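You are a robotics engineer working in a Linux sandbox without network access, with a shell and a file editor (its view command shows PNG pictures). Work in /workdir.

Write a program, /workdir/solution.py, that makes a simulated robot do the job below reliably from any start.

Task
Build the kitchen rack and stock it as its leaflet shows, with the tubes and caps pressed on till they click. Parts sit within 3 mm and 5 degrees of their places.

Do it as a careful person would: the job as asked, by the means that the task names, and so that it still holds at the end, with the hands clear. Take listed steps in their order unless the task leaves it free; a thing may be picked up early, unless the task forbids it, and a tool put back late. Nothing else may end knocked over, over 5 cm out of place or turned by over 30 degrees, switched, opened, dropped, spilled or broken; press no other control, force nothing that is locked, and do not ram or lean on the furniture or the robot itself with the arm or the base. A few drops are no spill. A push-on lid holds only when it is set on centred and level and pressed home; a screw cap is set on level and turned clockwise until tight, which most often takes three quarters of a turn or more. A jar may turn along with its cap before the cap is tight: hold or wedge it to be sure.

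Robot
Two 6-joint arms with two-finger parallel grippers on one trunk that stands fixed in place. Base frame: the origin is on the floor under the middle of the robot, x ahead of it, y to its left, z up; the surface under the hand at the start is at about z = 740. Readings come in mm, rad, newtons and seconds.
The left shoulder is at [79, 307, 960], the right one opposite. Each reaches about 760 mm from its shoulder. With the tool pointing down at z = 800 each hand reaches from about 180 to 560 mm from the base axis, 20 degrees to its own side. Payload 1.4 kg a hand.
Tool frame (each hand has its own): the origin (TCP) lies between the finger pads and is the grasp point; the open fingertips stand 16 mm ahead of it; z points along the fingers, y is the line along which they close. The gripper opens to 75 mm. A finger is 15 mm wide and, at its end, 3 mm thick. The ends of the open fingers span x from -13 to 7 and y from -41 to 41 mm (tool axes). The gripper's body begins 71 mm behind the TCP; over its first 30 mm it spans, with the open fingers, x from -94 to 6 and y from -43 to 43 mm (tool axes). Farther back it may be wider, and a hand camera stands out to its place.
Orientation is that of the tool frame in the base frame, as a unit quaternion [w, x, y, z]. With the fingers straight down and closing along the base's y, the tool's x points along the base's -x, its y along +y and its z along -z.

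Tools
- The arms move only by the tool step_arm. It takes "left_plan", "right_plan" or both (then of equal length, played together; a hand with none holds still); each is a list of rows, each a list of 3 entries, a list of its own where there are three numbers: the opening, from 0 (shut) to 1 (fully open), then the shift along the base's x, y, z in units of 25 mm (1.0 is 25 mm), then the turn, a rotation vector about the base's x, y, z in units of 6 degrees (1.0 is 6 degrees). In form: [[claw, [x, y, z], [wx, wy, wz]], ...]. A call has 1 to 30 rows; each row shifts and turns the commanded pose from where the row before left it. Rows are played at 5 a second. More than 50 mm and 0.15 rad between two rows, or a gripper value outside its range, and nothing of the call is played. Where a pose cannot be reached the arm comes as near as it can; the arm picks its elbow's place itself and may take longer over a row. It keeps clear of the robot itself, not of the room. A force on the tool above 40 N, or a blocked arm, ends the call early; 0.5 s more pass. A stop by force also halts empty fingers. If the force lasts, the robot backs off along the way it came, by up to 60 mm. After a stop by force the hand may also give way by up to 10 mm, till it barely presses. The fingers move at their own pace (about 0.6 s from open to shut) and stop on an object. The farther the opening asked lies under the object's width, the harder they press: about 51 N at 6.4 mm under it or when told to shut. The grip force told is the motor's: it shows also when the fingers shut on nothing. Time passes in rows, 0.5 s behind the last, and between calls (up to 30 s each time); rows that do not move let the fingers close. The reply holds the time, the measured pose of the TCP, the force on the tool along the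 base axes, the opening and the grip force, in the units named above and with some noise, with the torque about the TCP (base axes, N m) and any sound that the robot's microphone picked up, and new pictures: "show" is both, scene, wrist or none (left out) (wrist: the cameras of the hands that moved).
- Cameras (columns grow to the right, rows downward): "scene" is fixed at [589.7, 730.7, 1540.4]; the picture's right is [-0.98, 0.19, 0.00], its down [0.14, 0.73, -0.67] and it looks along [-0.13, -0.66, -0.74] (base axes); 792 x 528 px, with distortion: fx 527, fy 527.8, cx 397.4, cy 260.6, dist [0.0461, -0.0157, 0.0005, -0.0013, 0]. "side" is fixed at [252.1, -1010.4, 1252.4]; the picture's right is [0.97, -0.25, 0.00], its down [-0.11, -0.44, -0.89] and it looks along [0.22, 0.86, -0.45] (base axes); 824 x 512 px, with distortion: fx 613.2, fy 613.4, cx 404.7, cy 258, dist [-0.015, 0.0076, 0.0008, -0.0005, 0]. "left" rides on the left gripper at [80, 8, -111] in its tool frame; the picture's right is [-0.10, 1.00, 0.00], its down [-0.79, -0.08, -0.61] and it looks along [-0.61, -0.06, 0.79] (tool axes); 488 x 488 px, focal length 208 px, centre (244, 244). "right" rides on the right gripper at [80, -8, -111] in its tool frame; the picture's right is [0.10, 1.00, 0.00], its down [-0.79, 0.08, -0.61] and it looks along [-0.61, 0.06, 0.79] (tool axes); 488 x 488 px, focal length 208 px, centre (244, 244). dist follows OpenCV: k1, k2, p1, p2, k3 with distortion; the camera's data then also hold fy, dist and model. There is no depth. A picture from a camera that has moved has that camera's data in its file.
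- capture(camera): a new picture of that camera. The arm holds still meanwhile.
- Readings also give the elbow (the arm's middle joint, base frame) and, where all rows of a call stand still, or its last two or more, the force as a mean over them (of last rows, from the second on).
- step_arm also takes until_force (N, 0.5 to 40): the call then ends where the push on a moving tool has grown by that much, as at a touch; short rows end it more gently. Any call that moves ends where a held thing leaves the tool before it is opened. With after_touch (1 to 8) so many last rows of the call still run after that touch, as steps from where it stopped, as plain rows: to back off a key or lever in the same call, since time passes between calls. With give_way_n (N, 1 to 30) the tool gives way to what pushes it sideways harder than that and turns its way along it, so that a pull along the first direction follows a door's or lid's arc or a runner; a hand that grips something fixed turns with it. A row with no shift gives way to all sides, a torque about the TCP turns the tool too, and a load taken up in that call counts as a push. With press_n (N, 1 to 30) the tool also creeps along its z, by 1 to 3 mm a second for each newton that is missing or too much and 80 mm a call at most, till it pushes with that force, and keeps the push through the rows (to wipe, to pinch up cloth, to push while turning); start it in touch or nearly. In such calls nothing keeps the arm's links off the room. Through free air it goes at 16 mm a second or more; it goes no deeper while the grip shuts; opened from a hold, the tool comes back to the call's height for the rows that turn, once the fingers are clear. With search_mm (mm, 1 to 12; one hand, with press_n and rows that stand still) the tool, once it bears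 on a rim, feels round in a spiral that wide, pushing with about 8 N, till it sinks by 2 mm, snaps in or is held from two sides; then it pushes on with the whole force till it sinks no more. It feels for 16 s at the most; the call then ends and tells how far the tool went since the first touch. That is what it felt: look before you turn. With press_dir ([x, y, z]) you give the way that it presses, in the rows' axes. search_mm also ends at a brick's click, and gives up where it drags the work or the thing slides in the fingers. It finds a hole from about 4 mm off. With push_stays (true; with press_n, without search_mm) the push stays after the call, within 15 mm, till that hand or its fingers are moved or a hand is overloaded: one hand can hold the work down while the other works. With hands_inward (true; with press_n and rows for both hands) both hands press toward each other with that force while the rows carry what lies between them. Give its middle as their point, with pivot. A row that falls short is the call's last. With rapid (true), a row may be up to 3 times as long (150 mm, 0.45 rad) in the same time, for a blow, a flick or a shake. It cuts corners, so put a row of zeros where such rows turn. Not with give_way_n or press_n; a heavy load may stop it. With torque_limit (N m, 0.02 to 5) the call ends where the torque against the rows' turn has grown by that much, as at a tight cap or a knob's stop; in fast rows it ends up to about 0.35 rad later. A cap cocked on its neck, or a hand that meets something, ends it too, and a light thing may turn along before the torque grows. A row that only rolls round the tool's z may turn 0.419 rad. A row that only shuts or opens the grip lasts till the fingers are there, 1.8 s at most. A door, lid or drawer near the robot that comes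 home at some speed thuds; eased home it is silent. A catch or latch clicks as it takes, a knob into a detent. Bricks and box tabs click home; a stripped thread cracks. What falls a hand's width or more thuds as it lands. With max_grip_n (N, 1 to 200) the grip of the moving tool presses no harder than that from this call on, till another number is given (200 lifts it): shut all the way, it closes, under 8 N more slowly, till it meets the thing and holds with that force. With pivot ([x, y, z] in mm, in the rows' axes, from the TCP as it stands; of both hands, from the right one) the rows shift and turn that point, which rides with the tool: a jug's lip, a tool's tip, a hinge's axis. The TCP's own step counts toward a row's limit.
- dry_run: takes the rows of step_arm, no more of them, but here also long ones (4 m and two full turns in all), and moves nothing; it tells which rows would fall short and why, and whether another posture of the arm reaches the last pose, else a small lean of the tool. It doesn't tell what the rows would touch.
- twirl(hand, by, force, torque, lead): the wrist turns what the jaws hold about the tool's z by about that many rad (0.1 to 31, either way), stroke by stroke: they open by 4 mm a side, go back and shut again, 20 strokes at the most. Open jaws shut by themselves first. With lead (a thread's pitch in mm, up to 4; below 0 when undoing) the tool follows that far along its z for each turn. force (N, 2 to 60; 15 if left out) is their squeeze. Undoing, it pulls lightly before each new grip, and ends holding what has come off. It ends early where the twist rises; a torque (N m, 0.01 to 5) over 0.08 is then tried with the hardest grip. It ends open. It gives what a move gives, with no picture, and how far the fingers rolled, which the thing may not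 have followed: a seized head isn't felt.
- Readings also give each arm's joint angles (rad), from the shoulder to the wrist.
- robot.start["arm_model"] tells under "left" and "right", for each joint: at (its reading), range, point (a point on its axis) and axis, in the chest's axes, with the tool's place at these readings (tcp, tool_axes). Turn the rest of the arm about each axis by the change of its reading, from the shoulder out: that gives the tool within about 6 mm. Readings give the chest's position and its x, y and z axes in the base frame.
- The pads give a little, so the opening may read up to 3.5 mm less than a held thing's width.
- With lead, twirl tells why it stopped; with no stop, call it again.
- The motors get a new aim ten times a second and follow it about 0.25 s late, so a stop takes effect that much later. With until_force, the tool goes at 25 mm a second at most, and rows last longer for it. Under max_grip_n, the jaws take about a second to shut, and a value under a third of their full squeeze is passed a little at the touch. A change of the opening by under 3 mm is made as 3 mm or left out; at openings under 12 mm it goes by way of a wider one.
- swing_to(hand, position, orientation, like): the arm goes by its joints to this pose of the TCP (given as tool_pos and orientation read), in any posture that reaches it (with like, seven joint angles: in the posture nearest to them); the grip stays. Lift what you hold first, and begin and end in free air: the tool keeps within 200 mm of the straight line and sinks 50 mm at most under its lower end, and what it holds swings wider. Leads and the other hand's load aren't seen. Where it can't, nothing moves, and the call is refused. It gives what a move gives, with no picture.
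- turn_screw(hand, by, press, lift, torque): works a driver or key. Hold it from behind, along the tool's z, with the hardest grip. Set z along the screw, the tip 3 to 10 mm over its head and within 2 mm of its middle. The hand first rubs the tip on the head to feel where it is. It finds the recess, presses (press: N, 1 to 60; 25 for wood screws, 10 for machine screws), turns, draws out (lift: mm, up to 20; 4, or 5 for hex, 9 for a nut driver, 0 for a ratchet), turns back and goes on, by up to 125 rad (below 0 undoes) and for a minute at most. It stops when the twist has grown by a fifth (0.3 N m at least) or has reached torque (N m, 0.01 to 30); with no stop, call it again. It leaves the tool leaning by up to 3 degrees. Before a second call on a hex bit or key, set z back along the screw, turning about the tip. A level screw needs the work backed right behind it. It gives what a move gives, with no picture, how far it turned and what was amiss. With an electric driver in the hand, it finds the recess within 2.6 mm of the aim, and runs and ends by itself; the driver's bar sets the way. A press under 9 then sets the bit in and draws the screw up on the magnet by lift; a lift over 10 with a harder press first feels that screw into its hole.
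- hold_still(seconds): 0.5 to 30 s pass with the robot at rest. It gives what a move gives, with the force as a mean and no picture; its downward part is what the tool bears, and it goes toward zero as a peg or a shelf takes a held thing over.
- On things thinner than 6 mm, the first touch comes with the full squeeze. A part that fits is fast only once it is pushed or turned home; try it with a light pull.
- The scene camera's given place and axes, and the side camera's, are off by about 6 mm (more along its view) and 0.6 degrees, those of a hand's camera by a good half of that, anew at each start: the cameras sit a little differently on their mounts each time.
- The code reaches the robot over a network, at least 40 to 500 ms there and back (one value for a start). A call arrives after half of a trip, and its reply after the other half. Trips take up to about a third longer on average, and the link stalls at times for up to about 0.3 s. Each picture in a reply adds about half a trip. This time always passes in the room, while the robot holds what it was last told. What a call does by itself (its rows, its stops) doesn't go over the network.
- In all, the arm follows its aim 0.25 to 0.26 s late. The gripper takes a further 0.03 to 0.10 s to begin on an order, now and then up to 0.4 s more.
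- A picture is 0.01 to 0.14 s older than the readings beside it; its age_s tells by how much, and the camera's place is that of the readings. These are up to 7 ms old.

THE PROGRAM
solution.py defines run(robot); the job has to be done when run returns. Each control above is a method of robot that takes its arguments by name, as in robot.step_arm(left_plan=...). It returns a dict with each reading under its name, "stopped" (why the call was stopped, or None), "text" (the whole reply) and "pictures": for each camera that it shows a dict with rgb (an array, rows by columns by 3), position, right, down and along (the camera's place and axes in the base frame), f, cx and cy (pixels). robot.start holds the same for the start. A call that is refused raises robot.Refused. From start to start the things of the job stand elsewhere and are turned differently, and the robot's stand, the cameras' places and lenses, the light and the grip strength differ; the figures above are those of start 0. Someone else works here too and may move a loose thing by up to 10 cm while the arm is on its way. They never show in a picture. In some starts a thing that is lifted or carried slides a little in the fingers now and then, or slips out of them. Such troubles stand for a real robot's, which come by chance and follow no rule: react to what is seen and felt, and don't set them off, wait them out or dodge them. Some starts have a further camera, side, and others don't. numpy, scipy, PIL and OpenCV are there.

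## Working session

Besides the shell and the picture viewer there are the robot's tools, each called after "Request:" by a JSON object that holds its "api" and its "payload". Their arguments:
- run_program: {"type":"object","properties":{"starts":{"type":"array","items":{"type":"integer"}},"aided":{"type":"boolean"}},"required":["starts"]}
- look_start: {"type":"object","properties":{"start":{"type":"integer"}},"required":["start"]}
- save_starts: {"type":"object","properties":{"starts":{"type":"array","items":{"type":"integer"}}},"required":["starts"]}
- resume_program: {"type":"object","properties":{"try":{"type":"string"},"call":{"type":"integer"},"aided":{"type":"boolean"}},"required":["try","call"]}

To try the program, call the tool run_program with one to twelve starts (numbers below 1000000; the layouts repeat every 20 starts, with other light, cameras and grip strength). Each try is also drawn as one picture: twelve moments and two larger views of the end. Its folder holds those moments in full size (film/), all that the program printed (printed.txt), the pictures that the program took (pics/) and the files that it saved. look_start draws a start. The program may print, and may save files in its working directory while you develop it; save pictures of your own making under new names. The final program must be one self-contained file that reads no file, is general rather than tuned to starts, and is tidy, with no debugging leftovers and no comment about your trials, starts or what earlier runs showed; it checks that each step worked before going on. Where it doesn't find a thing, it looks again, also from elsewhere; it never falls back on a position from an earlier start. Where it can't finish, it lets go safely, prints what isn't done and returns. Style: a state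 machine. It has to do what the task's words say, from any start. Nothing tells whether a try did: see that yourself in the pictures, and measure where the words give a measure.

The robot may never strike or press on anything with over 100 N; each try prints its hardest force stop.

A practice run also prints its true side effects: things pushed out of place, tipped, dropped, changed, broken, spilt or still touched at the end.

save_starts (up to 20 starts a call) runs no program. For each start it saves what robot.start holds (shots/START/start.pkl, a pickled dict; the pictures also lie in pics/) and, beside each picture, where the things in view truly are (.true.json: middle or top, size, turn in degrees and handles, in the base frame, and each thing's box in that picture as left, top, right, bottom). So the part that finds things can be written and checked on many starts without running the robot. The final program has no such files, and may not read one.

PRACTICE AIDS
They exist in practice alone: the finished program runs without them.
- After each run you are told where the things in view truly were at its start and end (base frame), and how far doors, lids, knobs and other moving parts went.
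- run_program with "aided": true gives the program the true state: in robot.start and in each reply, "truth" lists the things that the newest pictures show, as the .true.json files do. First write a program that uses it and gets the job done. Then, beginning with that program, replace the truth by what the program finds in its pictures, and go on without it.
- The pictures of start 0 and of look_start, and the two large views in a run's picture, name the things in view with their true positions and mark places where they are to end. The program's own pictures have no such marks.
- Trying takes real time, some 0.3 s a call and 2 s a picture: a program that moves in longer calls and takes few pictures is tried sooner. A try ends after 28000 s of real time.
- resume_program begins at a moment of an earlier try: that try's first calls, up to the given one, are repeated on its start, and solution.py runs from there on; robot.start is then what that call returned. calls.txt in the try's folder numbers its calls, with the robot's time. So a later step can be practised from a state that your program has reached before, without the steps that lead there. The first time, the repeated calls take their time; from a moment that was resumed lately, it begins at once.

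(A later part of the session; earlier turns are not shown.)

```bash
cd /workdir; cat src/p7z_planner.py
```

```text
# ---------------------------------------------------------------- deciding what to move where

Move = collections.namedtuple("Move", "cost part arm grip hold opening goal turn release tray place rest beyond", defaults=[None, 0])
Tow = collections.namedtuple("Tow", "cost part arm handle hook way swept")
FINGERTIP_POINT = np.array([1, 0, FINGERTIP])
HARD = 13


def shoulder(arm):
    return np.array([60, 300 * arm.side, TABLE_Z])


def remoteness(arms, places):
    return np.min([norm((places - shoulder(arm))[..., :2]) for arm in arms], 0)


def cheapest(moves):
    return min((move for move in moves if np.isfinite(move.cost)), key=lambda move: move.cost, default=None)


def ways_to_set(part):
    """Poses in which to let go of a part on the table, each with the pose that it settles in; the usual one first.

    A cap is turned over in steps of a quarter, each a little short, since the hand can't lean any farther."""
    toppled = part.kind == "cap" and part.pose[2, 2] < 0.7
    return [(on_table(part.kind, spin(1, tilt * DEG) @ frame(rest[:3, :3])), rest)
            for rest in ways_to_lie(part.kind)[:None if part.raised or toppled else 1] for tilt in ((0, 15, -15) if toppled else (0,))]


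def handles(part, rack):
    """Points on a part's top edge by which it can be slid along, each with the way that it then goes; in the part's axes.

    Among the ways of a small part are those along the rack's walls, against which it may have rolled."""
    shape, up = part.shape, part.pose[2, :3]
    if family(part.kind) == "box":
        a, b, top = shape.high
        return [(np.array(edge), s * way) for s in (1, -1)
                for edge, way in [((-s * a, 0, top), X)] + [((along, -s * b, top), Y) for along in np.linspace(-78, 78, 7)]]
    if not shape.small:
        a, b = np.array(TRAY_HALF) - TRAY_WALL
        return [(np.array(edge), s * way) for s in (1, -1)
                for edge, way in [((s * a, 0, TRAY_RIM), X)] + [((along, s * b, TRAY_RIM), Y) for along in (-50, 0, 50)]]
    ways = (inverse(part.pose) @ rack.pose @ spin(2, np.arange(12) * np.pi / 6))[:, :3, 0]
    if part.kind == "cap":
        return [(shape.middle + (up - way) * CAP_RADIUS, way) for way in ways]
    faces = [Z, -Z, np.cross(up, Z), np.cross(Z, up)] * (not part.upright)
    return [(up * TUBE_RADIUS - face * (shape.corners @ face).max(), ways[(ways @ face).argmax()]) for face in faces]


def dragged(shape, pose, point, step, count):
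    """The poses of a part that is slid along by one of its points."""
    poses, c2 = [], (0.92 * shape.radius) ** 2
    for _ in range(count):
        p = (pose[:3, :3] @ point) * (1, 1, 0) * (not shape.small)
        v = (c2 * step + p * (p @ step)) / (c2 + p @ p)
        pose = frame(p=pose[:3, 3] + v) @ spin(2, np.cross(p, v)[2] / c2) @ frame(pose[:3, :3])
        poses.append(pose)
    return np.array(poses)


def best_hook(arm, part, edge, way, space):
    """How to set the shut fingers behind an edge of a part, or over it, to slide it this way: the effort and the tool's pose."""
    at, fine = apply(part.pose, edge[None])[0], 1 + part.shape.small
    azimuth, tilt, roll, depth = (a.ravel() for a in np.meshgrid(
        np.linspace(-90, 90, 8 * fine - 3) * DEG, np.array([5, 25, 40, 50, 55, 60, 65, 70]) * DEG, np.arange(0, 360, 90 / fine) * DEG, (6, 2)))
    turns = aimed(heading(at - shoulder(arm)) + azimuth, tilt) @ spin(2, roll)
    hooked = turns[:, :3, 2] @ -unit(way) > 0.55
    tips = np.where(hooked[:, None], turns[:, :3, 2] * 9 / np.sin(tilt)[:, None] - Z, -8 * unit(way) - depth[:, None] * Z)
    hooks = frame(p=at + tips) @ turns @ shift(*-FINGERTIP_POINT)
    q, slack = arm.joints(moved(hooks, np.vstack([np.linspace(0 * way, way, 4), 15 * Z, 30 * Z])[:, None]))
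    effort = (np.maximum(tilt / DEG - 50, 0) / 4 + np.abs(azimuth) + (6 - depth) / 2 + 2 * hooked * np.cos(roll) ** 2
              + np.interp(slack.min(0), (2, 8, 20), (6, 3, 0)))
    room = np.where(slack.min(0) > 2, 20.0, 0)
    for stage, joints in enumerate(q):
        if not (able := room > 7.5).any():
            break
        places, radii = arm.balls(joints[able], 0)
        tip = radii < 6
        gaps = np.minimum(space.gaps(places, radii, within=25), places[..., 2] - radii - TABLE_Z) + 6 * tip
        if stage == 0:
            gaps *= Space([(part.shape, part.pose)]).gaps(places, radii, within=5) + 9 * tip * hooked[able, None] > 0.5
        room[able] = np.minimum(room[able], gaps.min(1))
    effort += np.where(room > 7.5, (20 - room) / 5, np.inf)
    return effort.min(), hooks[effort.argmin()]


class Planner:
    """Works out the next move from where the parts are."""

    def __init__(self, cell):
        self.cell, self.site, self.failures = cell, None, collections.Counter()
        self.slot_stances, self.checked, self.bad_sites = {}, {}, []

    def part(self, kind):
        return next(p for p in self.cell.parts if p.kind == kind)

    @property
    def stock(self):
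        """The parts that are yet to go on the rack."""
        return [p for p in self.cell.loose if p.kind != "base" and p.sure]

    def open_places(self, kind, tray, places):
        taken = [p.local[:3, 3] for p in self.cell.parts if p.kind == kind and p.parent is not None]
        return [place for place in places if all(norm(place - t) > 30 for t in taken)]

    def next_step(self):
        return next((step for step in STEPS if self.open_places(*step)), None)

    def pickings(self, part, space=None, pose=None, least_slack=LEAST_SLACK):
        space, pose = space or self.cell.space(without=[part]), part.pose if pose is None else pose
        return [Stance(arm, part.kind, pose, space, picking=True, least_slack=least_slack) for arm in self.cell.arms]

    def gripping_cost(self, part, space=None, pose=None, least_slack=LEAST_SLACK):
        return min((picking.cost + GRIPS[part.kind].costs / 2).min() + self.failures[part, picking.arm] * (pose is None)
                   for picking in self.pickings(part, space, pose, least_slack))

    def join(self, part, picking, placing, tray=None, place=None):
        """The best move that takes a part and sets it down in one grip; what has failed before costs more."""
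        grips = GRIPS[part.kind]
        cost = picking.cost + placing.cost + grips.costs + [3 * self.failures[part, picking.arm, g] for g in range(len(grips.costs))]
        g = cost.argmin()
        return Move(cost[g] + self.failures[part, picking.arm] + self.cell.idle(picking.arm), part, picking.arm, g,
                    picking.local[g], picking.opening[g], placing.pose, placing.local[g] @ inverse(grips.poses[g]), placing.opening[g], tray, place)

    def choose_site(self):
        """A place that both arms reach well, with few parts on it and room behind it."""
        base = self.part("base")
        x, y, turn = np.meshgrid(np.arange(340, 481, 10), np.arange(-140, 141, 10), (-10, 0, 10, 80, 90, 100))
        sites = (shift(x, y) @ spin(2, turn * DEG) @ ways_to_lie("base")[0]).reshape(-1, 4, 4)
        pegs, sideways = apply(sites, PEGS)[..., 0], np.abs(sites[:, 1, 3])
        cost = (np.maximum(275 - pegs.min(1), 0) / 20 + np.maximum(pegs.max(1) - 460, 0) / 25
                + np.maximum(sideways + 0.8 * pegs.max(1) - 465, 0) / 20 + sideways / 150)
        for site in self.bad_sites:
            cost += np.interp(norm(sites[:, :3, 3] - site[:3, 3]), (30, 90), (6, 0))
        for part in self.stock:
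            gap = (base.shape.distance(apply(inverse(sites) @ part.pose, part.shape.balls[:, :3])) - part.shape.balls[:, 3]).min(1)
            cost += np.interp(gap, (18, 22, 70), (2, 0.9, 0)) * (1 + 3 * (family(part.kind) == "shelf"))
        self.settle_on(sites[cost.argmin()])

    def settle_on(self, site):
        """Notes how the arms can reach each place in a rack that stands there."""
        self.site, self.checked = site, {}
        for kind, poses in rack_at(site).items():
            others = [[s for s in rack_before(site, kind) if norm(s[1][:3, 3] - pose[:3, 3]) > 1] for pose in poses]
            self.slot_stances[kind] = [[Stance(arm, kind, pose, Space(solids + [(ROBOT_STAND, frame())]), on_rack=True)
                                        for arm in self.cell.arms] for pose, solids in zip(poses, others)]

    def fetching_cost(self, part, pose):
        """How hard it will be to bring a part from this pose to its worst place, with the rack as high as it is by then."""
        order = [step[0] for step in STEPS]
        gone = [p for p in self.cell.parts if p is part or p not in self.stock or order.index(p.kind) <= order.index(part.kind)]
        pickings = self.pickings(part, self.cell.space(without=gone, more=[rack_outline(self.site, part.kind)]), pose, 16)
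        return max(min((a.cost + b.cost + GRIPS[part.kind].costs).min() for a, b in zip(pickings, placings))
                   for placings in self.slot_stances[part.kind])

    def awkward(self):
        """The parts that have to be brought closer or into the open before the rack grows."""
        for part in self.stock:
            if part not in self.checked or norm(self.checked[part][0] - part.place) > 8:
                self.checked[part] = part.place, self.fetching_cost(part, part.pose)
        return [p for p in self.stock if self.checked[p][1] > HARD or p.raised]

    def in_the_way(self, shape, poses, margin):
        """The loose parts that a solid at these poses would come close to."""
        return [p for p in self.stock if clearance(Space([(p.shape, p.pose)]), shape, poses, margin).min() < margin]

    def put_aside(self, part, keep_free=()):
        """A move to a free spot from which the part can later be fetched; None if there is none."""
        pickings = [p for p in self.pickings(part) if np.isfinite(p.cost).any()]
        return next(filter(None, (self.find_spot(part, pickings, *way, keep_free) for way in ways_to_set(part))), None)

    def find_spot(self, part, pickings, held, rest, keep_free):
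        cell, shape = self.cell, part.shape
        space = cell.space(without=[part], more=[(SHAPES["base"], self.site), *keep_free])
        usual = np.allclose(rest, ways_to_lie(part.kind)[0])
        halfway = not usual and (part.raised or part.pose[2, 2] < -0.7)
        turns = (0, 35, -35, 90) if part.kind != "cap" else (0,) if usual else (0, 180, 90, -90)
        spots, options = TABLE_GRID[8:60:3, ::3].reshape(-1, 3), []
        spots = spots[on_grid(cell.to_edge, spots) > shape.radius + 35]
        for picking, turn in itertools.product(pickings, np.array(turns) * DEG):
            away = spots - shoulder(picking.arm)
            near = (norm(away) > 250) & (norm(away) < 560) & (np.abs(heading(away)) < 65 * DEG)
            places = frame(p=spots[near] * (1, 1, 0)) @ spin(2, heading(away[near]) + turn)
            room = clearance(space, shape, places @ rest, 80)
            from_rack = clearance(Space([(SHAPES["base"], self.site)]), shape, places @ rest, 130)
            cost = ((80 - room) / 10 + (130 - from_rack) / 20 + np.maximum(norm(away[near]) - 430, 0) / 40 + 3 * usual * abs(np.sin(turn))
                    + norm(spots[near] - part.place) / 200 + picking.cost.min() + cell.idle(picking.arm))
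            options += [(c, picking, place) for c, r, place in zip(cost, room, places) if r > 18]
        tried, moves = [], []
        for cost, picking, place in sorted(options, key=lambda option: option[0]):
            if len(tried) < 40 and len(moves) < 4 and all(norm((place - t)[:3] * (40, 40, 40, 1)).sum() > 45 for t in tried):
                tried.append(place)
                move = self.join(part, picking, Stance(picking.arm, part.kind, place @ held, cell.space(without=[part])))
                if np.isfinite(move.cost) and (later := 0 if halfway else self.fetching_cost(part, place @ rest)) < HARD - 3:
                    moves.append(move._replace(cost=move.cost + cost + later, rest=place @ rest))
        return cheapest(moves)

    def set_base(self):
        """The move that brings the base to its site, or makes room for that; None if there is none."""
        base, blockers = self.part("base"), self.in_the_way(SHAPES["base"], self.site[None], 18)
        if blockers:
            return self.clear_away(blockers)
        space = self.cell.space(without=[base])
        return cheapest(self.join(base, picking, Stance(picking.arm, "base", self.site, space))._replace(rest=self.site)
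                        for picking in self.pickings(base)) or self.work_loose(base)

    def mount(self):
        """The best move for the leaflet's next step, far places first."""
        kind, tray, places = self.next_step()
        tray, moves = self.part(tray), []
        parts = [p for p in self.stock if p.kind == kind]
        pickings = [self.pickings(p) for p in parts]
        for place in self.open_places(kind, tray, places):
            goal = tray.pose @ shift(*place)
            for i, arm in enumerate(self.cell.arms):
                placing = Stance(arm, kind, goal, self.cell.space(without=parts[:len(parts) == 1]), on_rack=True)
                moves += [self.join(p, picking[i], placing, tray, place) for p, picking in zip(parts, pickings)]
        return cheapest(move._replace(cost=move.cost - move.goal[0, 3] / 100 + 2 * self.failures[kind, tuple(move.place)]) for move in moves)

    def sweeps(self, part, part_way):
        """Ways to slide a part well into reach, or part of that way, as (cost, handle's number, edge, step, poses)."""
        cell, shape, found = self.cell, part.shape, []
        fixed = Space(cell.solids([part] + self.stock * (not part.raised)))
        least, counts = min(clearance(fixed, shape, part.pose) - 2, 12), np.array([3, 5, 8, 11, 15, 20, 26])
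        tools = inverse(part.pose) @ GRIPS[part.kind].tools(part.pose, frame()).reshape(-1, 4, 4)
        for handle, (edge, way) in enumerate(handles(part, cell.rack)):
            way = unit(part.pose[:3, :3] @ way * (1, 1, 0))
            if all(np.isinf(best_hook(arm, part, edge, 10 * way, fixed)[0]) for arm in cell.arms):
                continue
            for aside in (0,) if shape.small else (-30, -15, 0, 15, 30):
                step = 10 * spin(2, aside * DEG)[:3, :3] @ way
                poses = dragged(shape, part.pose, edge, step, counts[-1])
                ends, free = poses[counts - 1], np.logical_and.accumulate(clearance(fixed, shape, poses) > least)[counts - 1]
                nearer = remoteness(cell.arms, part.place) - remoteness(cell.arms, ends[:, :3, 3])
                useful = nearer > 20 if part_way else np.max([arm.joints(ends[:, None] @ tools)[1] for arm in cell.arms], (0, 2)) > 35
                askew = abs(np.cross(part.pose[:3, :3] @ edge, way)[2]) / 40 * (not shape.small) + (aside / 20) ** 2
                for i in np.flatnonzero(free & useful & (on_grid(cell.to_edge, ends[:, :3, 3]) > 30))[:4]:
                    cost = counts[i] / 3 + askew - part_way * nearer[i] / 10 + self.failures[part, handle]
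                    found.append((cost, handle, edge, step, poses[:counts[i]]))
        return sorted(found, key=lambda sweep: sweep[0])

    def tow(self, part, part_way=False):
        """A move that slides a part to where it can be gripped, or toward there, or makes room for that; None if there is none."""
        cell, tows = self.cell, []
        for cost, handle, edge, step, swept in self.sweeps(part, part_way)[:80]:
            blockers = [p for p in self.in_the_way(part.shape, swept, 14) if p is not part and not part.raised
                        and np.diff(clearance(Space([(p.shape, p.pose)]), part.shape, np.r_[[part.pose], swept])).min() < -2]
            if len(tows) < 6 and (part_way or self.gripping_cost(part, cell.space(without=[part, *blockers]), swept[-1], 25) < 6):
                for arm in cell.arms:
                    space = Space(cell.solids([part, *blockers]) + [(ROBOT_STAND, frame())])
                    effort, hook = best_hook(arm, part, edge, step * len(swept), space)
                    if np.isfinite(effort):
                        tows.append((Tow(cost + effort + 4 * len(blockers), part, arm, handle, inverse(part.pose) @ hook, step * len(swept), swept), blockers))
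        moves = (self.clear_away(blockers, [(part.shape, pose) for pose in tow.swept[::3]]) if blockers else tow
                 for tow, blockers in sorted(tows, key=lambda each: each[0].cost))
        return next(filter(None, moves), None)

    def note_failure(self, move):
        if isinstance(move, Tow):
            self.failures[move.part, move.handle] += 2
        else:
            self.failures.update([(move.part, move.arm, move.grip), (move.part, move.arm)])
            if move.tray is not None:
                self.failures[move.part.kind, tuple(move.place)] += 1

    def clear_away(self, parts, keep_free=()):
        """The best move that puts one of these parts aside; None if there is none."""
        return next(filter(None, (self.put_aside(part, keep_free) for part in sorted(parts, key=lambda p: p.shape.radius))), None)

    def make_room(self, part, margin=35):
        return self.clear_away([p for p in self.in_the_way(part.shape, part.pose[None], margin) if p is not part], [(part.shape, part.pose)])

    def work_loose(self, part):
        """A move after which a part that is hard to grip is less so; None if there is no need or no way."""
        if self.gripping_cost(part) < HARD:
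            return None
        crowded = self.gripping_cost(part, Space([])) < HARD and not part.raised
        move = (crowded and self.make_room(part)) or self.tow(part)
        return move or (self.tow(part, part_way=True) if np.isinf(self.gripping_cost(part, Space([]))) else None)

    def gather(self):
        """A move that brings an awkward part closer or into the open; None if there is no need or no way."""
        for part in sorted(self.awkward(), key=lambda p: (not p.raised, p.shape.radius)):
            if move := self.work_loose(part) or self.put_aside(part):
                return move
        return None

    def next_move(self):
        """What to do next; None if no way is seen."""
        base = self.part("base")
        if self.site is None:
            self.choose_site()
        off_site = norm(base.place - self.site[:3, 3]) + 120 * norm(np.cross(base.pose[:3, 0], self.site[:3, 0]))
        if off_site > 35 and not self.cell.carried_by(base):
            move = self.set_base()
            if move is None:
                self.bad_sites.append(self.site)
                self.site = None
            return move
        if off_site > 8:
            self.settle_on(base.pose)
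        move = self.gather() or self.mount()
        if move is None:
            self.checked.clear()
            needed = [p for p in self.stock if p.kind == self.next_step()[0]]
            move = self.gather() or next(filter(None, (self.make_room(p, margin) for margin in (35, 90) for p in needed)), None)
        return move
```

```bash
cd /workdir; cat src/p8_skills.py src/p9_job.py
```

```text
# ---------------------------------------------------------------- handling the parts

BETWEEN_PADS = np.array([1, 0, 1, 0, 1, 0])
IN_HAND = np.array([1.0, 0.25, 1.0, 0.4 * DEG, 1.0 * DEG, 0.4 * DEG])
SLIDE = np.array([4.0, 0.2, 4.0, 0.5 * DEG, 5 * DEG, 0.5 * DEG])
SLIDES = [Slip(0.35 * SLIDE, 0.05), Slip(SLIDE, 0.1), *(Slip(SLIDE, 0.14, turn) for turn in (14, -14, 28, -28))]
LONG_SLIDES = [Slip(SLIDE * (2.5, 1, 2.5, 1, 1, 1), 0.2)]
MOST_SLIDE = 16 * DEG
RACK_SLIPS = [Slip(spread(8, 0, 0, 5), 0.25)]
BOX_GRIP, FULL_GRIP = 14, 200
PRESS_FORCES = (9, 16, 21, 26, 30, 34, 38, 42, 46, 52, 58)


class Handler(Scout):
    """Takes, carries, fits and tows parts, and checks each time that it worked."""

    def __init__(self, robot):
        super().__init__(robot)
        self.way_back = None

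    def confirm(self, arm, part):
        """Looks whether a part and its neighbours still lie where they did, and measures them; grazing views are left out."""
        picture, kind, before = self.look(arm), part.kind, part.place
        near = [p for p in self.loose if norm(p.place - part.place) < p.shape.radius + part.shape.radius + 90
                and (p is part or unit(picture.camera.place - p.middle)[2] > 0.3)]
        seen = {p: self.review(picture, p) for p in sorted(near, key=lambda p: (p.shape.shiny, -p.shape.radius))}
        if seen[part] is False or not set(seen) <= set(self.parts) or part.kind != kind or norm(part.place - before) > 18:
            raise Trouble(f"things have moved around the {kind}")
        return seen[part]

    def holds(self, arm):
        width = GRIPS[arm.held.kind].width
        return max(width - 4.5, 1.0) < arm.opening < width + 3.5

    def take(self, move):
        """Grips a part and lifts it."""
        arm, part, grip = move.arm, move.part, GRIPS[move.part.kind].poses[move.grip]
        self.park(self.other(arm))
        self.travel(arm, moved(part.pose @ move.hold, Z * HOVER), move.opening)
        part.loosen(lying_doubt(part.kind, part.pose, 3, 3))
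        seen = self.confirm(arm, part)
        if arm.joints(moved(part.pose @ move.hold, np.outer((0, 22), Z)))[1].min() < LEAST_SLACK - 2:
            raise Trouble(f"the {part.kind} is out of reach")
        self.approach(arm, moved(part.pose @ move.hold, Z * 22))
        if not (self.confirm(arm, part) or seen):
            part.sightings = 1
            raise Trouble(f"the {part.kind} can't be made out")
        lay, tool = part.pose, part.pose @ move.hold
        self.approach(arm, tool)
        self.settle(arm, tool)
        gentle = family(part.kind) == "box"
        self.play(arm, claw=0, hold=7 if gentle else 3, max_grip_n=BOX_GRIP if gentle else FULL_GRIP)
        doubt = adjoint(inverse(arm.pose)) @ (part.jacobian() - arm.jacobian())
        self.belief.replace(part.at, adjoint(grip) @ (doubt * BETWEEN_PADS[:, None]))
        part.local, part.parent = nudge(twist_of(inverse(arm.pose) @ tool) * BETWEEN_PADS) @ inverse(grip), arm
        part.loosen(IN_HAND, grip)
        arm.held, self.way_back = part, move._replace(rest=lay, turn=frame(), release=move.opening, tray=None)
        if not self.holds(arm):
            raise Trouble(f"the grip on the {part.kind} failed")
        self.approach(arm, moved(arm.pose, Z * HOVER), step=10)
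        self.watch(move, [])

    def watch(self, move, marks):
        """Measures the held part, which may have slid, and the things that it is guided by."""
        arm, part, grip = move.arm, move.part, GRIPS[move.part.kind].poses[move.grip]
        picture = self.look(arm)
        if not self.holds(arm):
            raise Trouble(f"the {part.kind} slipped out")
        self.measure(picture, part, SLIDES + LONG_SLIDES * (not part.shape.small), grip @ shift(z=FINGERTIP / 2))
        if norm(twist_of(part.local @ grip)[3:]) > MOST_SLIDE:
            raise Trouble(f"the {part.kind} has turned in the fingers")
        return [self.measure(picture, mark, RACK_SLIPS * (mark is move.tray)) for mark in marks]

    def marks(self, move):
        """The parts of the rack that show where a move is to end."""
        if move.tray is None:
            return []
        below = [] if move.tray.parent is None else [move.tray.parent]
        return [move.tray] + below + [p for p in self.carried_by(move.tray) if p is not move.part]

    def over(self, move, height):
        """The tool's pose with the held part this far above its goal, and as far beyond it, seen from the camera, as the move asks."""
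        goal = move.goal if move.tray is None else move.tray.pose @ shift(*move.place)
        tool = goal @ move.turn @ inverse(move.part.local)
        across = unit(np.cross(tool[:3, 1], Z))
        return moved(tool, Z * height - move.beyond * across * np.sign(across @ tool[:3, :3] @ move.arm.camera.local[:3, 3]))

    def miss(self, move):
        """The way from its goal to the held part."""
        return (move.part.pose - self.over(move, 0) @ move.part.local)[:3, 3]

    def bring(self, move):
        """Carries the held part to just above its goal, and lines it up there by sight."""
        self.travel(move.arm, self.over(move, HOVER))
        self.watch(move, self.marks(move))
        if move.tray is not None:
            self.line_up(move)

    def line_up(self, move):
        """Always comes from above, in short steps, since the hand strays whenever its joints turn round."""
        arm, low = move.arm, 6 if family(move.part.kind) == "box" else 16
        for _ in range(3):
            seen = []
            for steps in (16, 10), (6, 3):
                for above in steps:
                    self.approach(arm, self.over(move, low + above))
                seen += self.watch(move, self.marks(move))
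            if not any(seen):
                self.bumped = True
                raise Trouble("the rack is not where it stood")
            if norm(self.miss(move)[:2]) < 2.5:
                break
        for above in np.linspace(1.5, 0, 5):
            self.approach(arm, self.over(move, low + above), hold=2)
            if norm(self.miss(move)[:2]) < 0.8:
                break

    def slide_in(self, move, heights, guided=-np.inf):
        """Lowers the held part by short steps till it meets something, and tells how high it then is.

        Each step is aimed anew, but from the height at which a peg or tube guides it."""
        arm, free = move.arm, move.arm.force[2]
        for height in heights:
            left = self.miss(move)[2]
            if left > height + 1.5 or height > 10:
                self.approach(arm, self.over(move, height) if left > guided else moved(arm.pose, Z * (height - left)), hold=2)
            if arm.force[2] > free + 9 and self.miss(move)[2] > height + 1.5:
                break
        return self.miss(move)[2]

    def pushing(self, arm, command, point, force):
        """The command that adds a downward force at a point of the tool."""
        return link_frames(arm.side, bearing_down(arm.side, joints_for(arm.side, command)[0], point, force))[-1]

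    def press_on(self, move):
        """Slides a tube or cap over its peg and presses harder and harder till it clicks, unless it sticks or has missed the peg."""
        arm = move.arm
        self.sounds.clear()
        left = self.slide_in(move, (14, 12, 9, 5, 2), 11)
        light = arm.command if left < 11 else arm.reading
        pushes = [self.pushing(arm, light, move.part.local[:3, 3], force) for force in PRESS_FORCES if left < 11]
        while pushes and not self.reaches(arm, pushes):
            pushes.pop()
        for force, push in zip(PRESS_FORCES, pushes):
            if self.clicked() or (left > 7 and force > 25) or norm((push - arm.reading)[:3, 3]) > MOST_LEAD:
                break
            self.play(arm, blend(arm.command, push, 2), hold=2)
            left = self.miss(move)[2]
            if left < 0 and norm(self.miss(move)) > 6 + force / 2:
                self.bumped = True
                break
        self.play(arm, blend(arm.command, light, 3), hold=2)
        self.rack.loosen(spread(1.5, 0.1, 0.02, 0.7))
        home = self.clicked() or (left < 5 and self.is_fast(move))
        if home and self.miss(move)[2] > 3:
            self.approach(arm, self.over(move, 0), hold=1)
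        return home

    def is_fast(self, move):
        """Tries a part that gave no click with a short pull; if it is fast all the same, its tray rises with it."""
        arm, tray = move.arm, move.tray
        for _ in range(3):
            if self.miss(move)[2] < 7:
                self.approach(arm, moved(arm.pose, Z * (9 - self.miss(move)[2])), hold=2)
        picture, fits = self.look(arm), []
        self.measure(picture, move.part)
        rise = self.miss(move)[2]
        for lifted in 0, rise:
            with self.belief.on_trial():
                tray.local = tray.local @ shift(z=lifted)
                tray.loosen(spread(2, 1.5, 1.5, 1), shift(*move.place))
                fit = Fit(picture, tray, self.screens(tray))
                fit.accept()
                fits.append((fit.quality, self.miss(move)[2]))
        quality, gap = max(fits)
        return quality > least_quality(tray.kind) and gap < min(3, rise / 2)

    def clicked(self):
        return "snap" in "".join(self.sounds)

    def lower(self, move, tolerance=np.inf):
        """Lowers a tray or a box, or a small part that goes on the table, till it rests; a box is not pressed, or it would slide."""
        if move.tray is None:
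            self.approach(move.arm, self.over(move, 13))
            self.settle(move.arm, self.over(move, 13), 2.0)
            return self.slide_in(move, (8, 4, 1, -1)) < 8
        if family(move.part.kind) == "shelf":
            return self.slide_in(move, (13, 11, 8, 4, -1, -1), 9) < 5
        return self.slide_in(move, (4, 2, 0.5, 1.5)) < 5 and norm(self.miss(move)[:2]) < tolerance

    def release(self, move):
        """Lets go of the part at its goal, draws back and looks whether it is there."""
        arm, part = move.arm, move.part
        self.play(arm, claw=move.release, hold=3, max_grip_n=FULL_GRIP)
        arm.held = None
        if move.tray is None:
            part.put(move.rest, lying_doubt(part.kind, move.rest, 4, 3))
        else:
            doubt = {"box": spread(2, 0.2, 0.05, 1.5), "shelf": spread(0.7, 2, 1, 0.4)}.get(family(part.kind), spread(0.3, 0.7, 0.4, 0.01))
            part.put(shift(*move.place) @ move.turn, doubt, move.tray)
        self.approach(arm, moved(arm.pose, Z * HOVER))
        picture = self.look(arm)
        if move.tray is None:
            self.review(picture, part)
        for thing in self.marks(move) + [part] * (move.tray is not None):
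            self.measure(picture, thing, RACK_SLIPS * (thing is move.tray))

    def in_place(self, move):
        """Whether a part that was let go on the rack sits well within what the task allows."""
        miss = twist_of(inverse(shift(*move.place) @ move.turn) @ move.part.local)
        return clicks(move.part.kind) or (norm(miss[:2]) < 2.0 and abs(miss[2]) < 3 and norm(miss[3:]) < 3 * DEG)

    def set_down(self, arm):
        """Lowers what a hand holds right where it is, and lets go."""
        lowest = apply(arm.held.pose, arm.held.shape.corners)[:, 2].min()
        self.glide(arm, moved(arm.pose, Z * (TABLE_Z - lowest)), step=6, until_force=12)
        self.play(arm, claw=arm.opening + 16, hold=3)
        arm.held = None
        self.glide(arm, moved(arm.pose, Z * HOVER))

    def free_hand(self, arm):
        """Draws a hand up and away after a trouble; what it holds goes back to where it lay."""
        self.play(arm, hold=2)
        if arm.held is not None and not self.holds(arm):
            self.lose(arm.held)
            arm.held = None
            self.play(arm, claw=max(self.way_back.release, arm.opening + 10), hold=3, max_grip_n=FULL_GRIP)
        arm.command = arm.reading
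        places, radii = arm.balls(arm.q, arm.opening, arm.load)
        if self.space(arm).gaps(places, radii).min() < 5 or (places[:, 2] - radii).min() < TRAVEL_FLOOR:
            self.glide(arm, moved(arm.pose, Z * 35))
        if arm.held is not None:
            self.put_back(self.way_back)

    def put_back(self, move):
        """Sets the held part down where it lay, with the hand turned as it was then, however the part has slid."""
        held = move.rest @ move.hold @ move.part.local
        lay, hangs = (apply(pose, move.part.shape.corners)[:, 2].min() for pose in (move.rest, held))
        move = move._replace(goal=moved(held, Z * max(lay - hangs, 0)))
        self.travel(move.arm, self.over(move, HOVER))
        self.lower(move)
        self.release(move)

    def drag(self, tow):
        """Sets the shut fingers behind an edge of a part, slides it along and looks how far it came."""
        arm, part = tow.arm, tow.part
        self.park(self.other(arm))
        self.travel(arm, moved(part.pose @ tow.hook, Z * 30), 0)
        part.loosen(lying_doubt(part.kind, part.pose, 3, 3))
        self.confirm(arm, part)
        self.approach(arm, moved(part.pose @ tow.hook, Z * 10))
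        self.confirm(arm, part)
        self.approach(arm, part.pose @ tow.hook, hold=1)
        start, count = arm.command, int(norm(tow.way) / 6) + 1
        way = tow.way + unit(tow.way) * 6
        rows = [self.pushing(arm, moved(start, way * k / count), FINGERTIP_POINT, 2) for k in range(count + 1)]
        if self.play(arm, rows, hold=1)["stopped"]:
            self.glide(arm, moved(arm.pose, Z * HOVER))
        else:
            self.play(arm, [moved(start, way - unit(way) * 4 + Z * up) for up in (5, 20, HOVER)])
        poses = [*tow.swept[::-2], part.pose]
        part.sightings = 1 + self.relocate(self.look(arm), part, part, poses, lying_doubt(part.kind, part.pose, 10, 6))
# ---------------------------------------------------------------- the state machine

MOST_TROUBLES, MOST_MOVES = 30, 70


class Job:
    """Each state is a method that does its work, checks it and returns the next state."""

    def __init__(self, robot):
        self.robot, self.cell, self.plan = robot, None, None
        self.move, self.unfound = None, set()
        self.overviews = self.troubles = self.moves = 0

    def run(self):
        state = self.look_around
        while state is not None:
            state = self.step(state)

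    def step(self, state):
        try:
            return state()
        except (Trouble, self.robot.Refused) as trouble:
            print(f"{state.__name__}: {trouble}")
            self.troubles += 1
            return self.recover if self.troubles < MOST_TROUBLES else self.give_up

    def look_around(self):
        self.cell = Handler(self.robot)
        self.plan, self.overviews = Planner(self.cell), self.overviews + 1
        agreed = self.cell.overview(self.cell.arms[1 - self.overviews % 2])
        return self.find_parts if agreed or self.overviews > 2 else self.look_around

    def find_parts(self):
        self.cell.survey()
        self.cell.map_table()
        self.unfound = set(self.cell.lacking())
        return self.choose

    def choose(self):
        step = self.plan.next_step()
        if step is None:
            return self.finish
        if not self.unfound.issuperset(self.cell.lacking()):
            return self.find_parts
        if "base" in self.unfound or all(p.kind != step[0] for p in self.plan.stock):
            self.troubles += MOST_TROUBLES // 4
            raise Trouble("not found: " + ", ".join(sorted(self.unfound)))
        self.move, self.moves = self.plan.next_move(), self.moves + 1
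        if self.moves > MOST_MOVES:
            return self.give_up
        if self.move is None:
            for part in self.plan.stock:
                if part.kind == step[0]:
                    part.sightings = 1
                    part.loosen(lying_doubt(part.kind, part.pose, 10, 8))
            self.troubles += 2
            raise Trouble(f"no way to bring a {step[0]}")
        return self.tow if isinstance(self.move, Tow) else self.take

    def tow(self):
        self.cell.drag(self.move)
        self.plan.note_failure(self.move)
        self.move = None
        return self.choose

    def take(self):
        self.cell.take(self.move)
        return self.bring

    def bring(self):
        self.cell.bring(self.move)
        return self.fit

    def fit(self):
        cell, move = self.cell, self.move
        pressed = move.tray is not None and clicks(move.part.kind)
        aims = (0,) if move.tray is None else (0, 3, -3, 6, -6) if pressed else (0, 0, 0)
        for attempt, beyond in enumerate(aims):
            move = move._replace(beyond=beyond)
            if attempt:
                cell.line_up(move)
            if cell.press_on(move) if pressed else cell.lower(move, 1.4 + 0.5 * attempt):
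                return self.release
        raise Trouble(f"the {move.part.kind} does not go home")

    def release(self):
        move = self.move
        self.cell.release(move)
        if move.tray is not None and not self.cell.in_place(move):
            move.part.put(move.part.pose, spread(4, 3, 0.5, 2))
            raise Trouble(f"the {move.part.kind} is off its place")
        self.move = None
        return self.choose

    def recover(self):
        cell = self.cell
        if self.move is not None:
            self.plan.note_failure(self.move)
            self.move = None
        for arm in cell.arms:
            cell.free_hand(arm)
        if cell.bumped:
            cell.find_rack()
        return self.find_parts

    def finish(self):
        for arm in self.cell.arms:
            self.cell.park(arm)
        print("The rack is built and stocked.")

    def give_up(self):
        cell = self.cell
        for arm in cell.arms:
            with contextlib.suppress(Trouble, cell.robot.Refused):
                cell.free_hand(arm)
            with contextlib.suppress(Trouble, cell.robot.Refused):
                if arm.held is not None:
                    cell.set_down(arm)
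                cell.park(arm)
        undone = [f"{len(places)} x {step[0]}" for step in STEPS if (places := self.plan.open_places(*step))]
        print("Not done: " + ", ".join(undone) if undone else "The rack is built and stocked.")


def run(robot):
    Job(robot).run()
```

```bash
cd /workdir; cat src/p6_cell.py src/p7_plan.py
```

```text
# ---------------------------------------------------------------- moving and looking

class Trouble(Exception):
    """A step did not go as planned; the state machine looks again and retries."""


# A way in which a thing may have moved: the doubt that it adds, by how much it must better a fit, and a turn about y in degrees.
Slip = collections.namedtuple("Slip", "doubt price turn", defaults=[0])


def least_quality(kind):
    """Tubes mirror the table, so that some of their edges never show; the fingers show all of theirs."""
    return {"tube": 0.45, "fingers": 0.68}.get(family(kind), 0.5)


def rows_of(arm, commands, hold=0):
    """Commanded poses as rows of steps that are short enough, followed by rows that stand still."""
    poses = [arm.command]
    for pose in commands:
        way = twist_of(inverse(poses[-1]) @ pose)
        poses += list(blend(poses[-1], pose, int(max(norm(way[:3]) / 48, norm(way[3:]) / 0.145)) + 1))
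    poses += poses[-1:] * hold
    return [[arm.claw, ((b - a)[:3, 3] / 25).tolist(), (twist_of(b @ inverse(a))[3:] / (6 * DEG)).tolist()]
            for a, b in zip(poses, poses[1:])]


class Cell:
    """The robot with all it knows of the table."""

    def __init__(self, robot):
        self.robot, self.belief, self.rng = robot, Belief(), np.random.default_rng(0)
        self.arms = [Arm(self.belief, name, robot.start) for name in ("left", "right")]
        self.parts, self.sounds, self.to_unseen, self.unsafe, self.bumped = [], [], None, [], False
        self.table_colours = {arm.name: Picture(robot.start["pictures"][arm.name], arm.camera, USUAL_TABLE).true_table_colour(arm.fingers)
                              for arm in self.arms}

    def other(self, arm):
        return self.arms[arm is self.arms[0]]

    def solids(self, without=()):
        return [(p.shape, p.pose) for p in self.parts if p not in without]

    def space(self, arm=None, without=(), more=()):
        """Obstacles; those for a moving arm include the other one as it stands."""
        solids = self.solids([*without, arm and arm.held]) + [*more, *self.unsafe, (ROBOT_STAND, frame())]
        other = arm and self.other(arm)
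        return Space(solids, other and other.balls(other.q, other.opening), self.to_unseen)

    def play(self, arm, commands=(), claw=None, hold=0, show="none", **options):
        """Sends commanded poses to an arm, and takes in the readings."""
        arm.claw = arm.claw if claw is None else float(np.clip(claw / FULL_OPENING, 0, 1))
        rows = rows_of(arm, commands, hold)
        for first in range(0, len(rows), 30):
            last = first + 30 >= len(rows)
            reply = self.robot.step_arm(**{arm.name + "_plan": rows[first:first + 30]}, show=show if last else "none", **options)
            for each in self.arms:
                each.read(reply)
            self.sounds.append(str(reply.get("heard", "")))
            if reply["stopped"] or f"{arm.name} hand out of reach" in reply["text"]:
                arm.command, self.bumped = arm.reading, self.bumped or "force" in str(reply["stopped"])
                if arm.held is not None and "left the tool" in reply["text"]:
                    raise Trouble(f"the {arm.held.kind} slipped out")
                return reply
        arm.command = [arm.command, *commands][-1]
        return reply

    def reaches(self, arm, commands):
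        return "fall short" not in self.robot.dry_run(**{arm.name + "_plan": rows_of(arm, commands)})["text"]

    def glide(self, arm, pose, step=15.0, **options):
        """A straight move; the command keeps the lead that it has on the soft joints."""
        goal = arm.reading_for(pose)
        goal = frame(goal[:3, :3] @ arm.reading[:3, :3].T @ arm.command[:3, :3], (goal - arm.reading + arm.command)[:3, 3])
        way = twist_of(inverse(arm.command) @ goal)
        swing = joint_distance(*joints_for(arm.side, np.array([arm.command, goal]))[0])
        n = int(max(norm(way[:3]), 200 * norm(way[3:]), swing / 3) / step) + 1
        ends = np.r_[8 * np.arange(1, n), 8 * n - np.array([3, 1, 0] if n > 1 else [0])] - 1
        return self.play(arm, blend(arm.command, goal, 8 * n)[ends], **options)

    def approach(self, arm, pose, **options):
        if self.glide(arm, pose, **options)["stopped"]:
            raise Trouble(f"the {arm.name} hand met something")

    def settle(self, arm, pose, tolerance=1.0, tries=4):
        """Small corrections, until the hand is at the pose; one that makes it bear on something is taken back."""
        free = arm.force[2]
        for _ in range(tries):
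            miss, before = twist_of(inverse(arm.pose) @ pose), arm.command
            if np.hypot(norm(miss[:3]), 50 * norm(miss[3:])) < tolerance:
                break
            self.approach(arm, pose, hold=1)
            if arm.force[2] > free + 14:
                self.play(arm, [before], hold=1)
                break

    def travel(self, arm, pose, claw=None):
        """A long move by a free way; the fingers go to a new opening where they have room for it."""
        widest = max(arm.opening, claw or 0)
        for room in (32, 32, 24, 24, 17, 17, 11):
            route = find_route(arm, arm.joints(pose)[0], self.space(arm), room, widest, self.rng)
            if route is not None:
                break
        else:
            raise Trouble(f"no free way for the {arm.name} arm")
        path = np.vstack([arm.q] + [joint_path(a, b, 2)[1:] for a, b in zip(route, route[1:])])
        tools = link_frames(arm.side, path)[-1]
        turn = norm(np.diff(tools[:, :3, :3], axis=0).reshape(-1, 9)) / 2 ** 0.5
        way = np.cumsum(np.r_[0, np.maximum(norm(np.diff(tools[:, :3, 3], axis=0)), turn * 340)])
        top, stops = min(38.0 if arm.held is None else 28.0, 1.2 * room), [way[-1]]
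        while stops[-1] > 0:
            stops.append(stops[-1] - min(top, 4 + 0.7 * (way[-1] - stops[-1]), 10 + 0.5 * stops[-1]))
        rows = np.unique(np.searchsorted(way, stops))
        legs = [(rows, None)]
        if claw is not None and abs(claw - arm.claw * FULL_OPENING) > 1:
            space = self.space(arm)
            room = np.min([space.gaps(*arm.balls(path[rows], w), within=20).min(1) for w in (0, widest / 2, widest)], 0)
            at = room.argmax()
            legs = [(rows[:at + 1], None), (np.r_[rows[at], rows[at], rows[at:]], claw)]
        arm.command = arm.reading
        if any(self.play(arm, tools[leg], opening)["stopped"] for leg, opening in legs) or norm((arm.pose - pose)[:3, 3]) > 40:
            raise Trouble(f"the {arm.name} arm was stopped on its way")

    def picture(self, reply, camera):
        return Picture(reply["pictures"][camera.kind], camera, self.table_colours[camera.kind])

    def screens(self, thing):
        """Whatever may hide the thing."""
        others = [p for p in self.parts if norm(p.place - thing.place) < 420] + [arm.fingers for arm in self.arms]
        return [(p.shape, p.pose) for p in others if p is not thing]

    def fit(self, picture, thing, slips=(), axes=np.eye(4)):
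        """Fits a thing to a picture; where that goes badly and a slip explains it, the slip is taken as real.

        What is on the rack slips with the whole rack."""
        least, whole = least_quality(thing.kind), thing
        while isinstance(whole.parent, Thing):
            whole = whole.parent
        fit = Fit(picture, thing, self.screens(thing))
        best = fit.quality - 0.03 * fit.surprise - (fit.surprise > 6)
        before = kept = whole.local, self.belief.P[whole.at, whole.at].copy()
        for slip in slips if fit.count > 0 and (fit.quality < least + 0.15 or fit.surprise > 3.5) else ():
            whole.local = whole.local @ axes @ spin(1, slip.turn * DEG) @ inverse(axes)
            whole.loosen(slip.doubt, axes)
            other = Fit(picture, thing, self.screens(thing))
            worth = other.quality - slip.price - 0.07 * max(other.surprise - 2.3, 0)
            well_seen = other.count > max(12, thing.shape.radius / 3 * (whole.parent is None))
            if well_seen and other.quality > least + 0.1 and worth > best and other.surprise < 6:
                fit, best, kept = other, worth, (whole.local, self.belief.P[whole.at, whole.at].copy())
            whole.local, self.belief.P[whole.at, whole.at] = before
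        whole.local, self.belief.P[whole.at, whole.at] = kept
        fit.good = fit.quality > least and fit.surprise < 6
        return fit

    def measure(self, picture, thing, slips=(), axes=np.eye(4)):
        """Takes in a thing's fit to a picture if it is good."""
        fit = self.fit(picture, thing, slips, axes)
        if fit.good:
            fit.accept()
        return fit.good

    def look(self, arm, hold=2):
        return self.picture(self.play(arm, hold=hold, show="wrist"), arm.camera)

    def idle(self, arm):
        """Whether the arm is parked."""
        return norm(arm.pose[:3, 3] - arm.berth[:3, 3]) < 40

    def park(self, arm):
        """Takes an arm up and out of the other's way."""
        if not self.idle(arm):
            self.travel(arm, arm.berth)

    def view(self, arm, target, distance, toward):
        """Takes a picture of a place from well above the table, looking as nearly along the given way as the arm can."""
        azimuth, tilt, roll = np.mgrid[0:360:30, 0:61:10, 0:360:30].reshape(3, -1) * DEG
        sight = frame(p=target) @ aimed(azimuth, tilt) @ spin(2, roll)
        tools = sight @ shift(z=-distance) @ spin(0, -22 * DEG) @ inverse(arm.camera.local)
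        q, slack = arm.joints(tools)
        cost = angle_between(sight[:, :3, 2], toward) / DEG + joint_distance(q, arm.q) / 40 + 12 * np.abs(q[:, 5])
        order = [i for i in np.argsort(cost) if slack[i] > 15 and tools[i, 2, 3] > TABLE_Z + 120][:150]
        if order:
            self.park(self.other(arm))
            places, radii = arm.balls(q[order], FULL_OPENING, arm.load)
            free = (self.space(arm).gaps(places, radii) > 25).all(1) & (places[..., 2] - radii > TABLE_Z + 95).all(1)
            if free.any():
                self.travel(arm, tools[order[free.argmax()]], FULL_OPENING if arm.held is None else None)
                return self.look(arm)
        raise Trouble(f"the {arm.name} arm can't look there")
# ---------------------------------------------------------------- choosing grips

HOVER = 45.0
# Near full stretch the joints' friction reads as a great force, which stops the arm.
LEAST_SLACK = 7.0
HALF_TURN = spin(2, np.array([0, np.pi]))
FIRM_PRESS, MOST_LEAD = 38, 105

# The leaflet: each step's part, the tray that it goes on, and its places there.
STEPS = [("long tube", "base", PEGS + 60.5 * Z), ("blue box", "base", [TRAY_FLOOR * Z]), ("beige shelf", "base", [103 * Z]),
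         ("short tube", "beige shelf", PEGS + 48 * Z), ("pink box", "beige shelf", [TRAY_FLOOR * Z]),
         ("orange shelf", "beige shelf", [78 * Z]), ("cap", "orange shelf", PEGS + TRAY_RIM * Z),
         ("yellow box", "orange shelf", [TRAY_FLOOR * Z])]


def clicks(kind):
    """Whether a part of this kind is pressed onto a peg."""
    return family(kind) in ("tube", "cap")


def rack_at(site):
    """For each step, the poses that its parts have in a rack whose base has this pose."""
    poses = {"base": [site]}
    for kind, tray, places in STEPS:
        poses[kind] = [poses[tray][0] @ shift(*place) for place in places]
    return poses


def rack_before(site, kind):
    """The solids that stand while a part of this kind is fetched."""
    poses = rack_at(site)
    built = list(poses)[:list(poses).index(kind) + clicks(kind)]
    return [(SHAPES[k], pose) for k in built for pose in poses[k]]


def rack_outline(site, kind):
    """A generous block round all that stands while a part of this kind is fetched."""
    top = max(apply(pose, shape.corners)[:, 2].max() for shape, pose in rack_before(site, kind))
    return slab(TRAY_HALF[0] + 10, TRAY_HALF[1] + 10, top + 8 - site[2, 3]), site


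def pinch(point, turn, down, reach):
    """The tool's pose with its pads on a point and its fingertips reach mm further down."""
    dx, _, dz = down @ turn[:3, :3]
    lowest = max(7 * dx, -4.7 * dx) + FINGERTIP * dz
    from_tip = (dx + FINGERTIP * dz - lowest + reach) / (dx / 4 + dz)
    return shift(*point) @ turn @ shift(from_tip / 4 - 1, 0, from_tip - FINGERTIP)


class Grips:
    """The ways to hold one kind of part, as poses of the tool in the part's axes, each with a cost."""

    def __init__(self, kind):
        shape, self.family = SHAPES[kind], family(kind)
        top, rows = shape.high[2], []
        if self.family == "tube":
            self.width, self.opening = 2 * TUBE_RADIUS, 40.0
            for lean, at in itertools.product((-28, -22, -15, 0, 15, 30, 40, 48, 55), (0, top - 24, top - 14)):
                if lean < 10 or at == 0:
                    rows.append(((0, 0, at), aimed(0, (90 + lean) * DEG), X, 8.0, at / 30))
            rows += [((0, 0, 10 - top), aimed(0, (90 + lean) * DEG), X, 8.0, 4) for lean in (40, 48, 55)]
            rows += [((0, 0, top - 8), aimed(0, lean * DEG), -Z, 8.0, 6) for lean in (0, 25)]
        elif self.family == "cap":
            self.width, self.opening = 2 * CAP_RADIUS, 42.0
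            rows = [((0, 0, 12), aimed(0, lean * DEG), -Z, 9.0 - 3 * (lean > 50), abs(lean - 25) / 40)
                    for lean in (-10, 0, 10, 20, 30, 38, 44, 48, 52, 55)]
            rows += [((0, 0, 12), aimed(0, lean * DEG), -Z, reach, 3) for lean, reach in ((-30, 9), (-42, 8), (-50, 7.5), (62, 9), (70, 9.5))]
            rows += [((0, 0, 9), aimed(0, lean * DEG), Z, 8.0, 3) for lean in (-132, -140, 150)]
            rows += [((0, 0, 10.5), aimed(0, s * lean * DEG), s * X, 8.0, 3) for lean in (60, 85, 110, 130) for s in (1, -1)]
        elif self.family == "box":
            self.width, self.opening = BOX_WIDTH, FULL_OPENING
            for lean, at in itertools.product((-25, -12, 0, 12, 25, 35, 45, 52, 60), (0, -20, -45)):
                rows.append(((at, 0, top - 14), aimed(0, lean * DEG), -Z, 15.0, (at / 22) ** 2 + abs(lean) / 90))
        else:
            self.width, self.opening = TRAY_WALL, 20.0
            a, b = np.array(TRAY_HALF) - TRAY_WALL / 2
            for lean, side in itertools.product((-20, 0, 15, 30, 40, 48, 55), (1, -1)):
                turn = aimed(0, lean * DEG)
                rows += [((at, side * b, 13), turn, -Z, 7.0, (at / 30) ** 2) for at in (0, -25, -50)]
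                rows += [((side * a, at, 13), spin(2, np.pi / 2) @ turn, -Z, 7.0, 0.7 + (at / 25) ** 2) for at in (0, -20)]
        self.points = np.array([row[0] for row in rows], float)
        self.poses = np.array([pinch(*row[:4]) for row in rows])
        self.costs = np.array([row[4] for row in rows])

    def alike(self, upright):
        """Turns that leave the part looking the same."""
        round_about = spin(2, np.arange(0, 360, 12) * DEG)
        if self.family == "tube":
            over = spin(0, np.array([0, np.pi]))
            return (over[:, None] @ round_about).reshape(-1, 4, 4) if upright else over
        return round_about if self.family == "cap" else HALF_TURN

    def slants(self, picking):
        """Ways to meet the part, as (turn, opening, cost); a tube met out of square turns into line as the fingers shut."""
        found = [(frame(), self.opening, 0)]
        if clicks(self.family):
            found.append((frame(), self.width + 9, 2))
        if self.family == "tube" and picking:
            found += [(spin(0, s * a * DEG), opening, cost) for a, opening, cost in ((15, 55, 2), (30, 68, 4), (45, 75, 8)) for s in (1, -1)]
        return found

    def tools(self, pose, slant):
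        """The tool's poses for every symmetry and grip, with the part at the pose."""
        about = frame(p=self.points)
        return pose @ self.alike(abs(pose[2, 2]) > 0.7)[:, None] @ (about @ slant @ inverse(about) @ self.poses)


GRIPS = {kind: Grips(kind) for kind in SHAPES}


@functools.cache
def blindness(kind, side):
    """For each grip on a shelf, a cost for how little of the tubes and the tray below the hand's camera sees past it."""
    poses, (tube, tray) = rack_at(frame()), ("long tube", "base") if kind == "beige shelf" else ("short tube", "beige shelf")
    along = np.outer(np.linspace(-1, 1, 8), Z * SHAPES[tube].high[2])
    marks = np.vstack([apply(pose, along) for pose in poses[tube]] + [apply(poses[tray][0], around(24) * (*TRAY_HALF, 0) * 1.1 + Z * TRAY_RIM)])
    held, hand, seen = moved(poses[kind][0], 18 * Z), hand_shape(TRAY_WALL), []
    for tool in held @ GRIPS[kind].poses:
        to_camera = inverse(tool @ camera_mount(side))
        local = apply(to_camera, marks)
        shows = np.abs(local[:, :2]).max(1) < 1.1 * local[:, 2]
        for shape, pose in (SHAPES[kind], to_camera @ held), (hand, to_camera @ tool):
            shows &= shape.depth(inverse(pose)[:3, 3], unit(local) @ pose[:3, :3]) > norm(local)
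        seen.append(shows.sum())
    return np.interp(seen, (0, 4, 8, 16), (14, 3.5, 1.5, 0))


def hazard(arm, tools, opening, width, space, target, pressing, least_slack):
    """How tight it is to lower the hand to each pose, and to press there; infinite where it can't be done."""
    q, slack = arm.joints(tools)
    slack = np.minimum(slack, arm.joints(moved(tools, Z * HOVER))[1] + 4)
    cost = np.where(slack > least_slack, np.interp(slack, (7, 14, 25, 40), (8, 3, 0.7, 0)), np.inf)
    if pressing and (able := np.isfinite(cost)).any():
        pressed = bearing_down(arm.side, q[able], np.zeros(3), FIRM_PRESS)
        lead = norm((link_frames(arm.side, pressed)[-1] - tools[able])[:, :3, 3])
        from_stand = Space([(ROBOT_STAND, frame())]).gaps(*arm.balls(pressed, width)).min(1)
        cost[able] += np.where((from_stand > 5) & (joint_slack(pressed) > 0), np.maximum(lead - MOST_LEAD + 20, 0) / 14, np.inf)
    if (able := np.isfinite(cost)).any():
        places, radii = arm.balls(q[able], opening)
        finger = np.arange(len(radii)) < 2 * len(FINGER_BALLS)
        tip = finger & (radii < 4)
        on_the_way = places + Z * np.array([0, 14, 28, HOVER])[:, None, None, None]
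        shut = arm.balls(q[able], min(opening, width))[0]
        room = space.gaps(np.concatenate([on_the_way, shut[None]]), radii, within=22).min(0) + 6 * tip
        room = np.minimum(room, places[..., 2] - radii - TABLE_Z + np.where(tip, 20, 4 * finger)).min(1)
        own = target.gaps(places, radii, within=5)
        fits = (own > np.where(finger, 0.5, 4)).all(1) & ((places[..., 2] - radii).min(1) > TABLE_Z + 0.8) & (room > 7)
        cost[able] += np.where(fits, 6 * (1 - np.minimum(room, 20) / 20) ** 2, np.inf)
    return cost


class Stance:
    """For each grip, an arm's best way to a part at a pose: its cost, and the tool's pose in the part's axes."""

    def __init__(self, arm, kind, pose, space, picking=False, on_rack=False, least_slack=LEAST_SLACK):
        grips, pressing = GRIPS[kind], on_rack and clicks(kind)
        self.arm, self.pose, n = arm, pose, len(grips.costs)
        self.cost, self.local, self.opening = np.full(n, np.inf), np.zeros((n, 4, 4)), np.zeros(n)
        target = Space([(SHAPES[kind], pose)])
        for slant, opening, extra in grips.slants(picking and abs(pose[2, 2]) < 0.7):
            tools, worth = grips.tools(pose, slant), np.flatnonzero(self.cost > extra)
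            cost = hazard(arm, tools[:, worth], opening, grips.width, space, target, pressing, least_slack) + extra
            if pressing:
                camera_above_peg = (tools[:, worth] @ arm.camera.local)[..., 2, 3] - pose[2, 3] - SHAPES[kind].low[2]
                cost += np.interp(camera_above_peg, (-20, 0, 25), (8, 4, 0))
            for column, g in enumerate(worth):
                best = cost[:, column].argmin()
                if cost[best, column] < self.cost[g]:
                    self.cost[g], self.local[g], self.opening[g] = cost[best, column], inverse(pose) @ tools[best, g], opening
        if on_rack and family(kind) == "shelf":
            self.cost += blindness(kind, arm.side)
```

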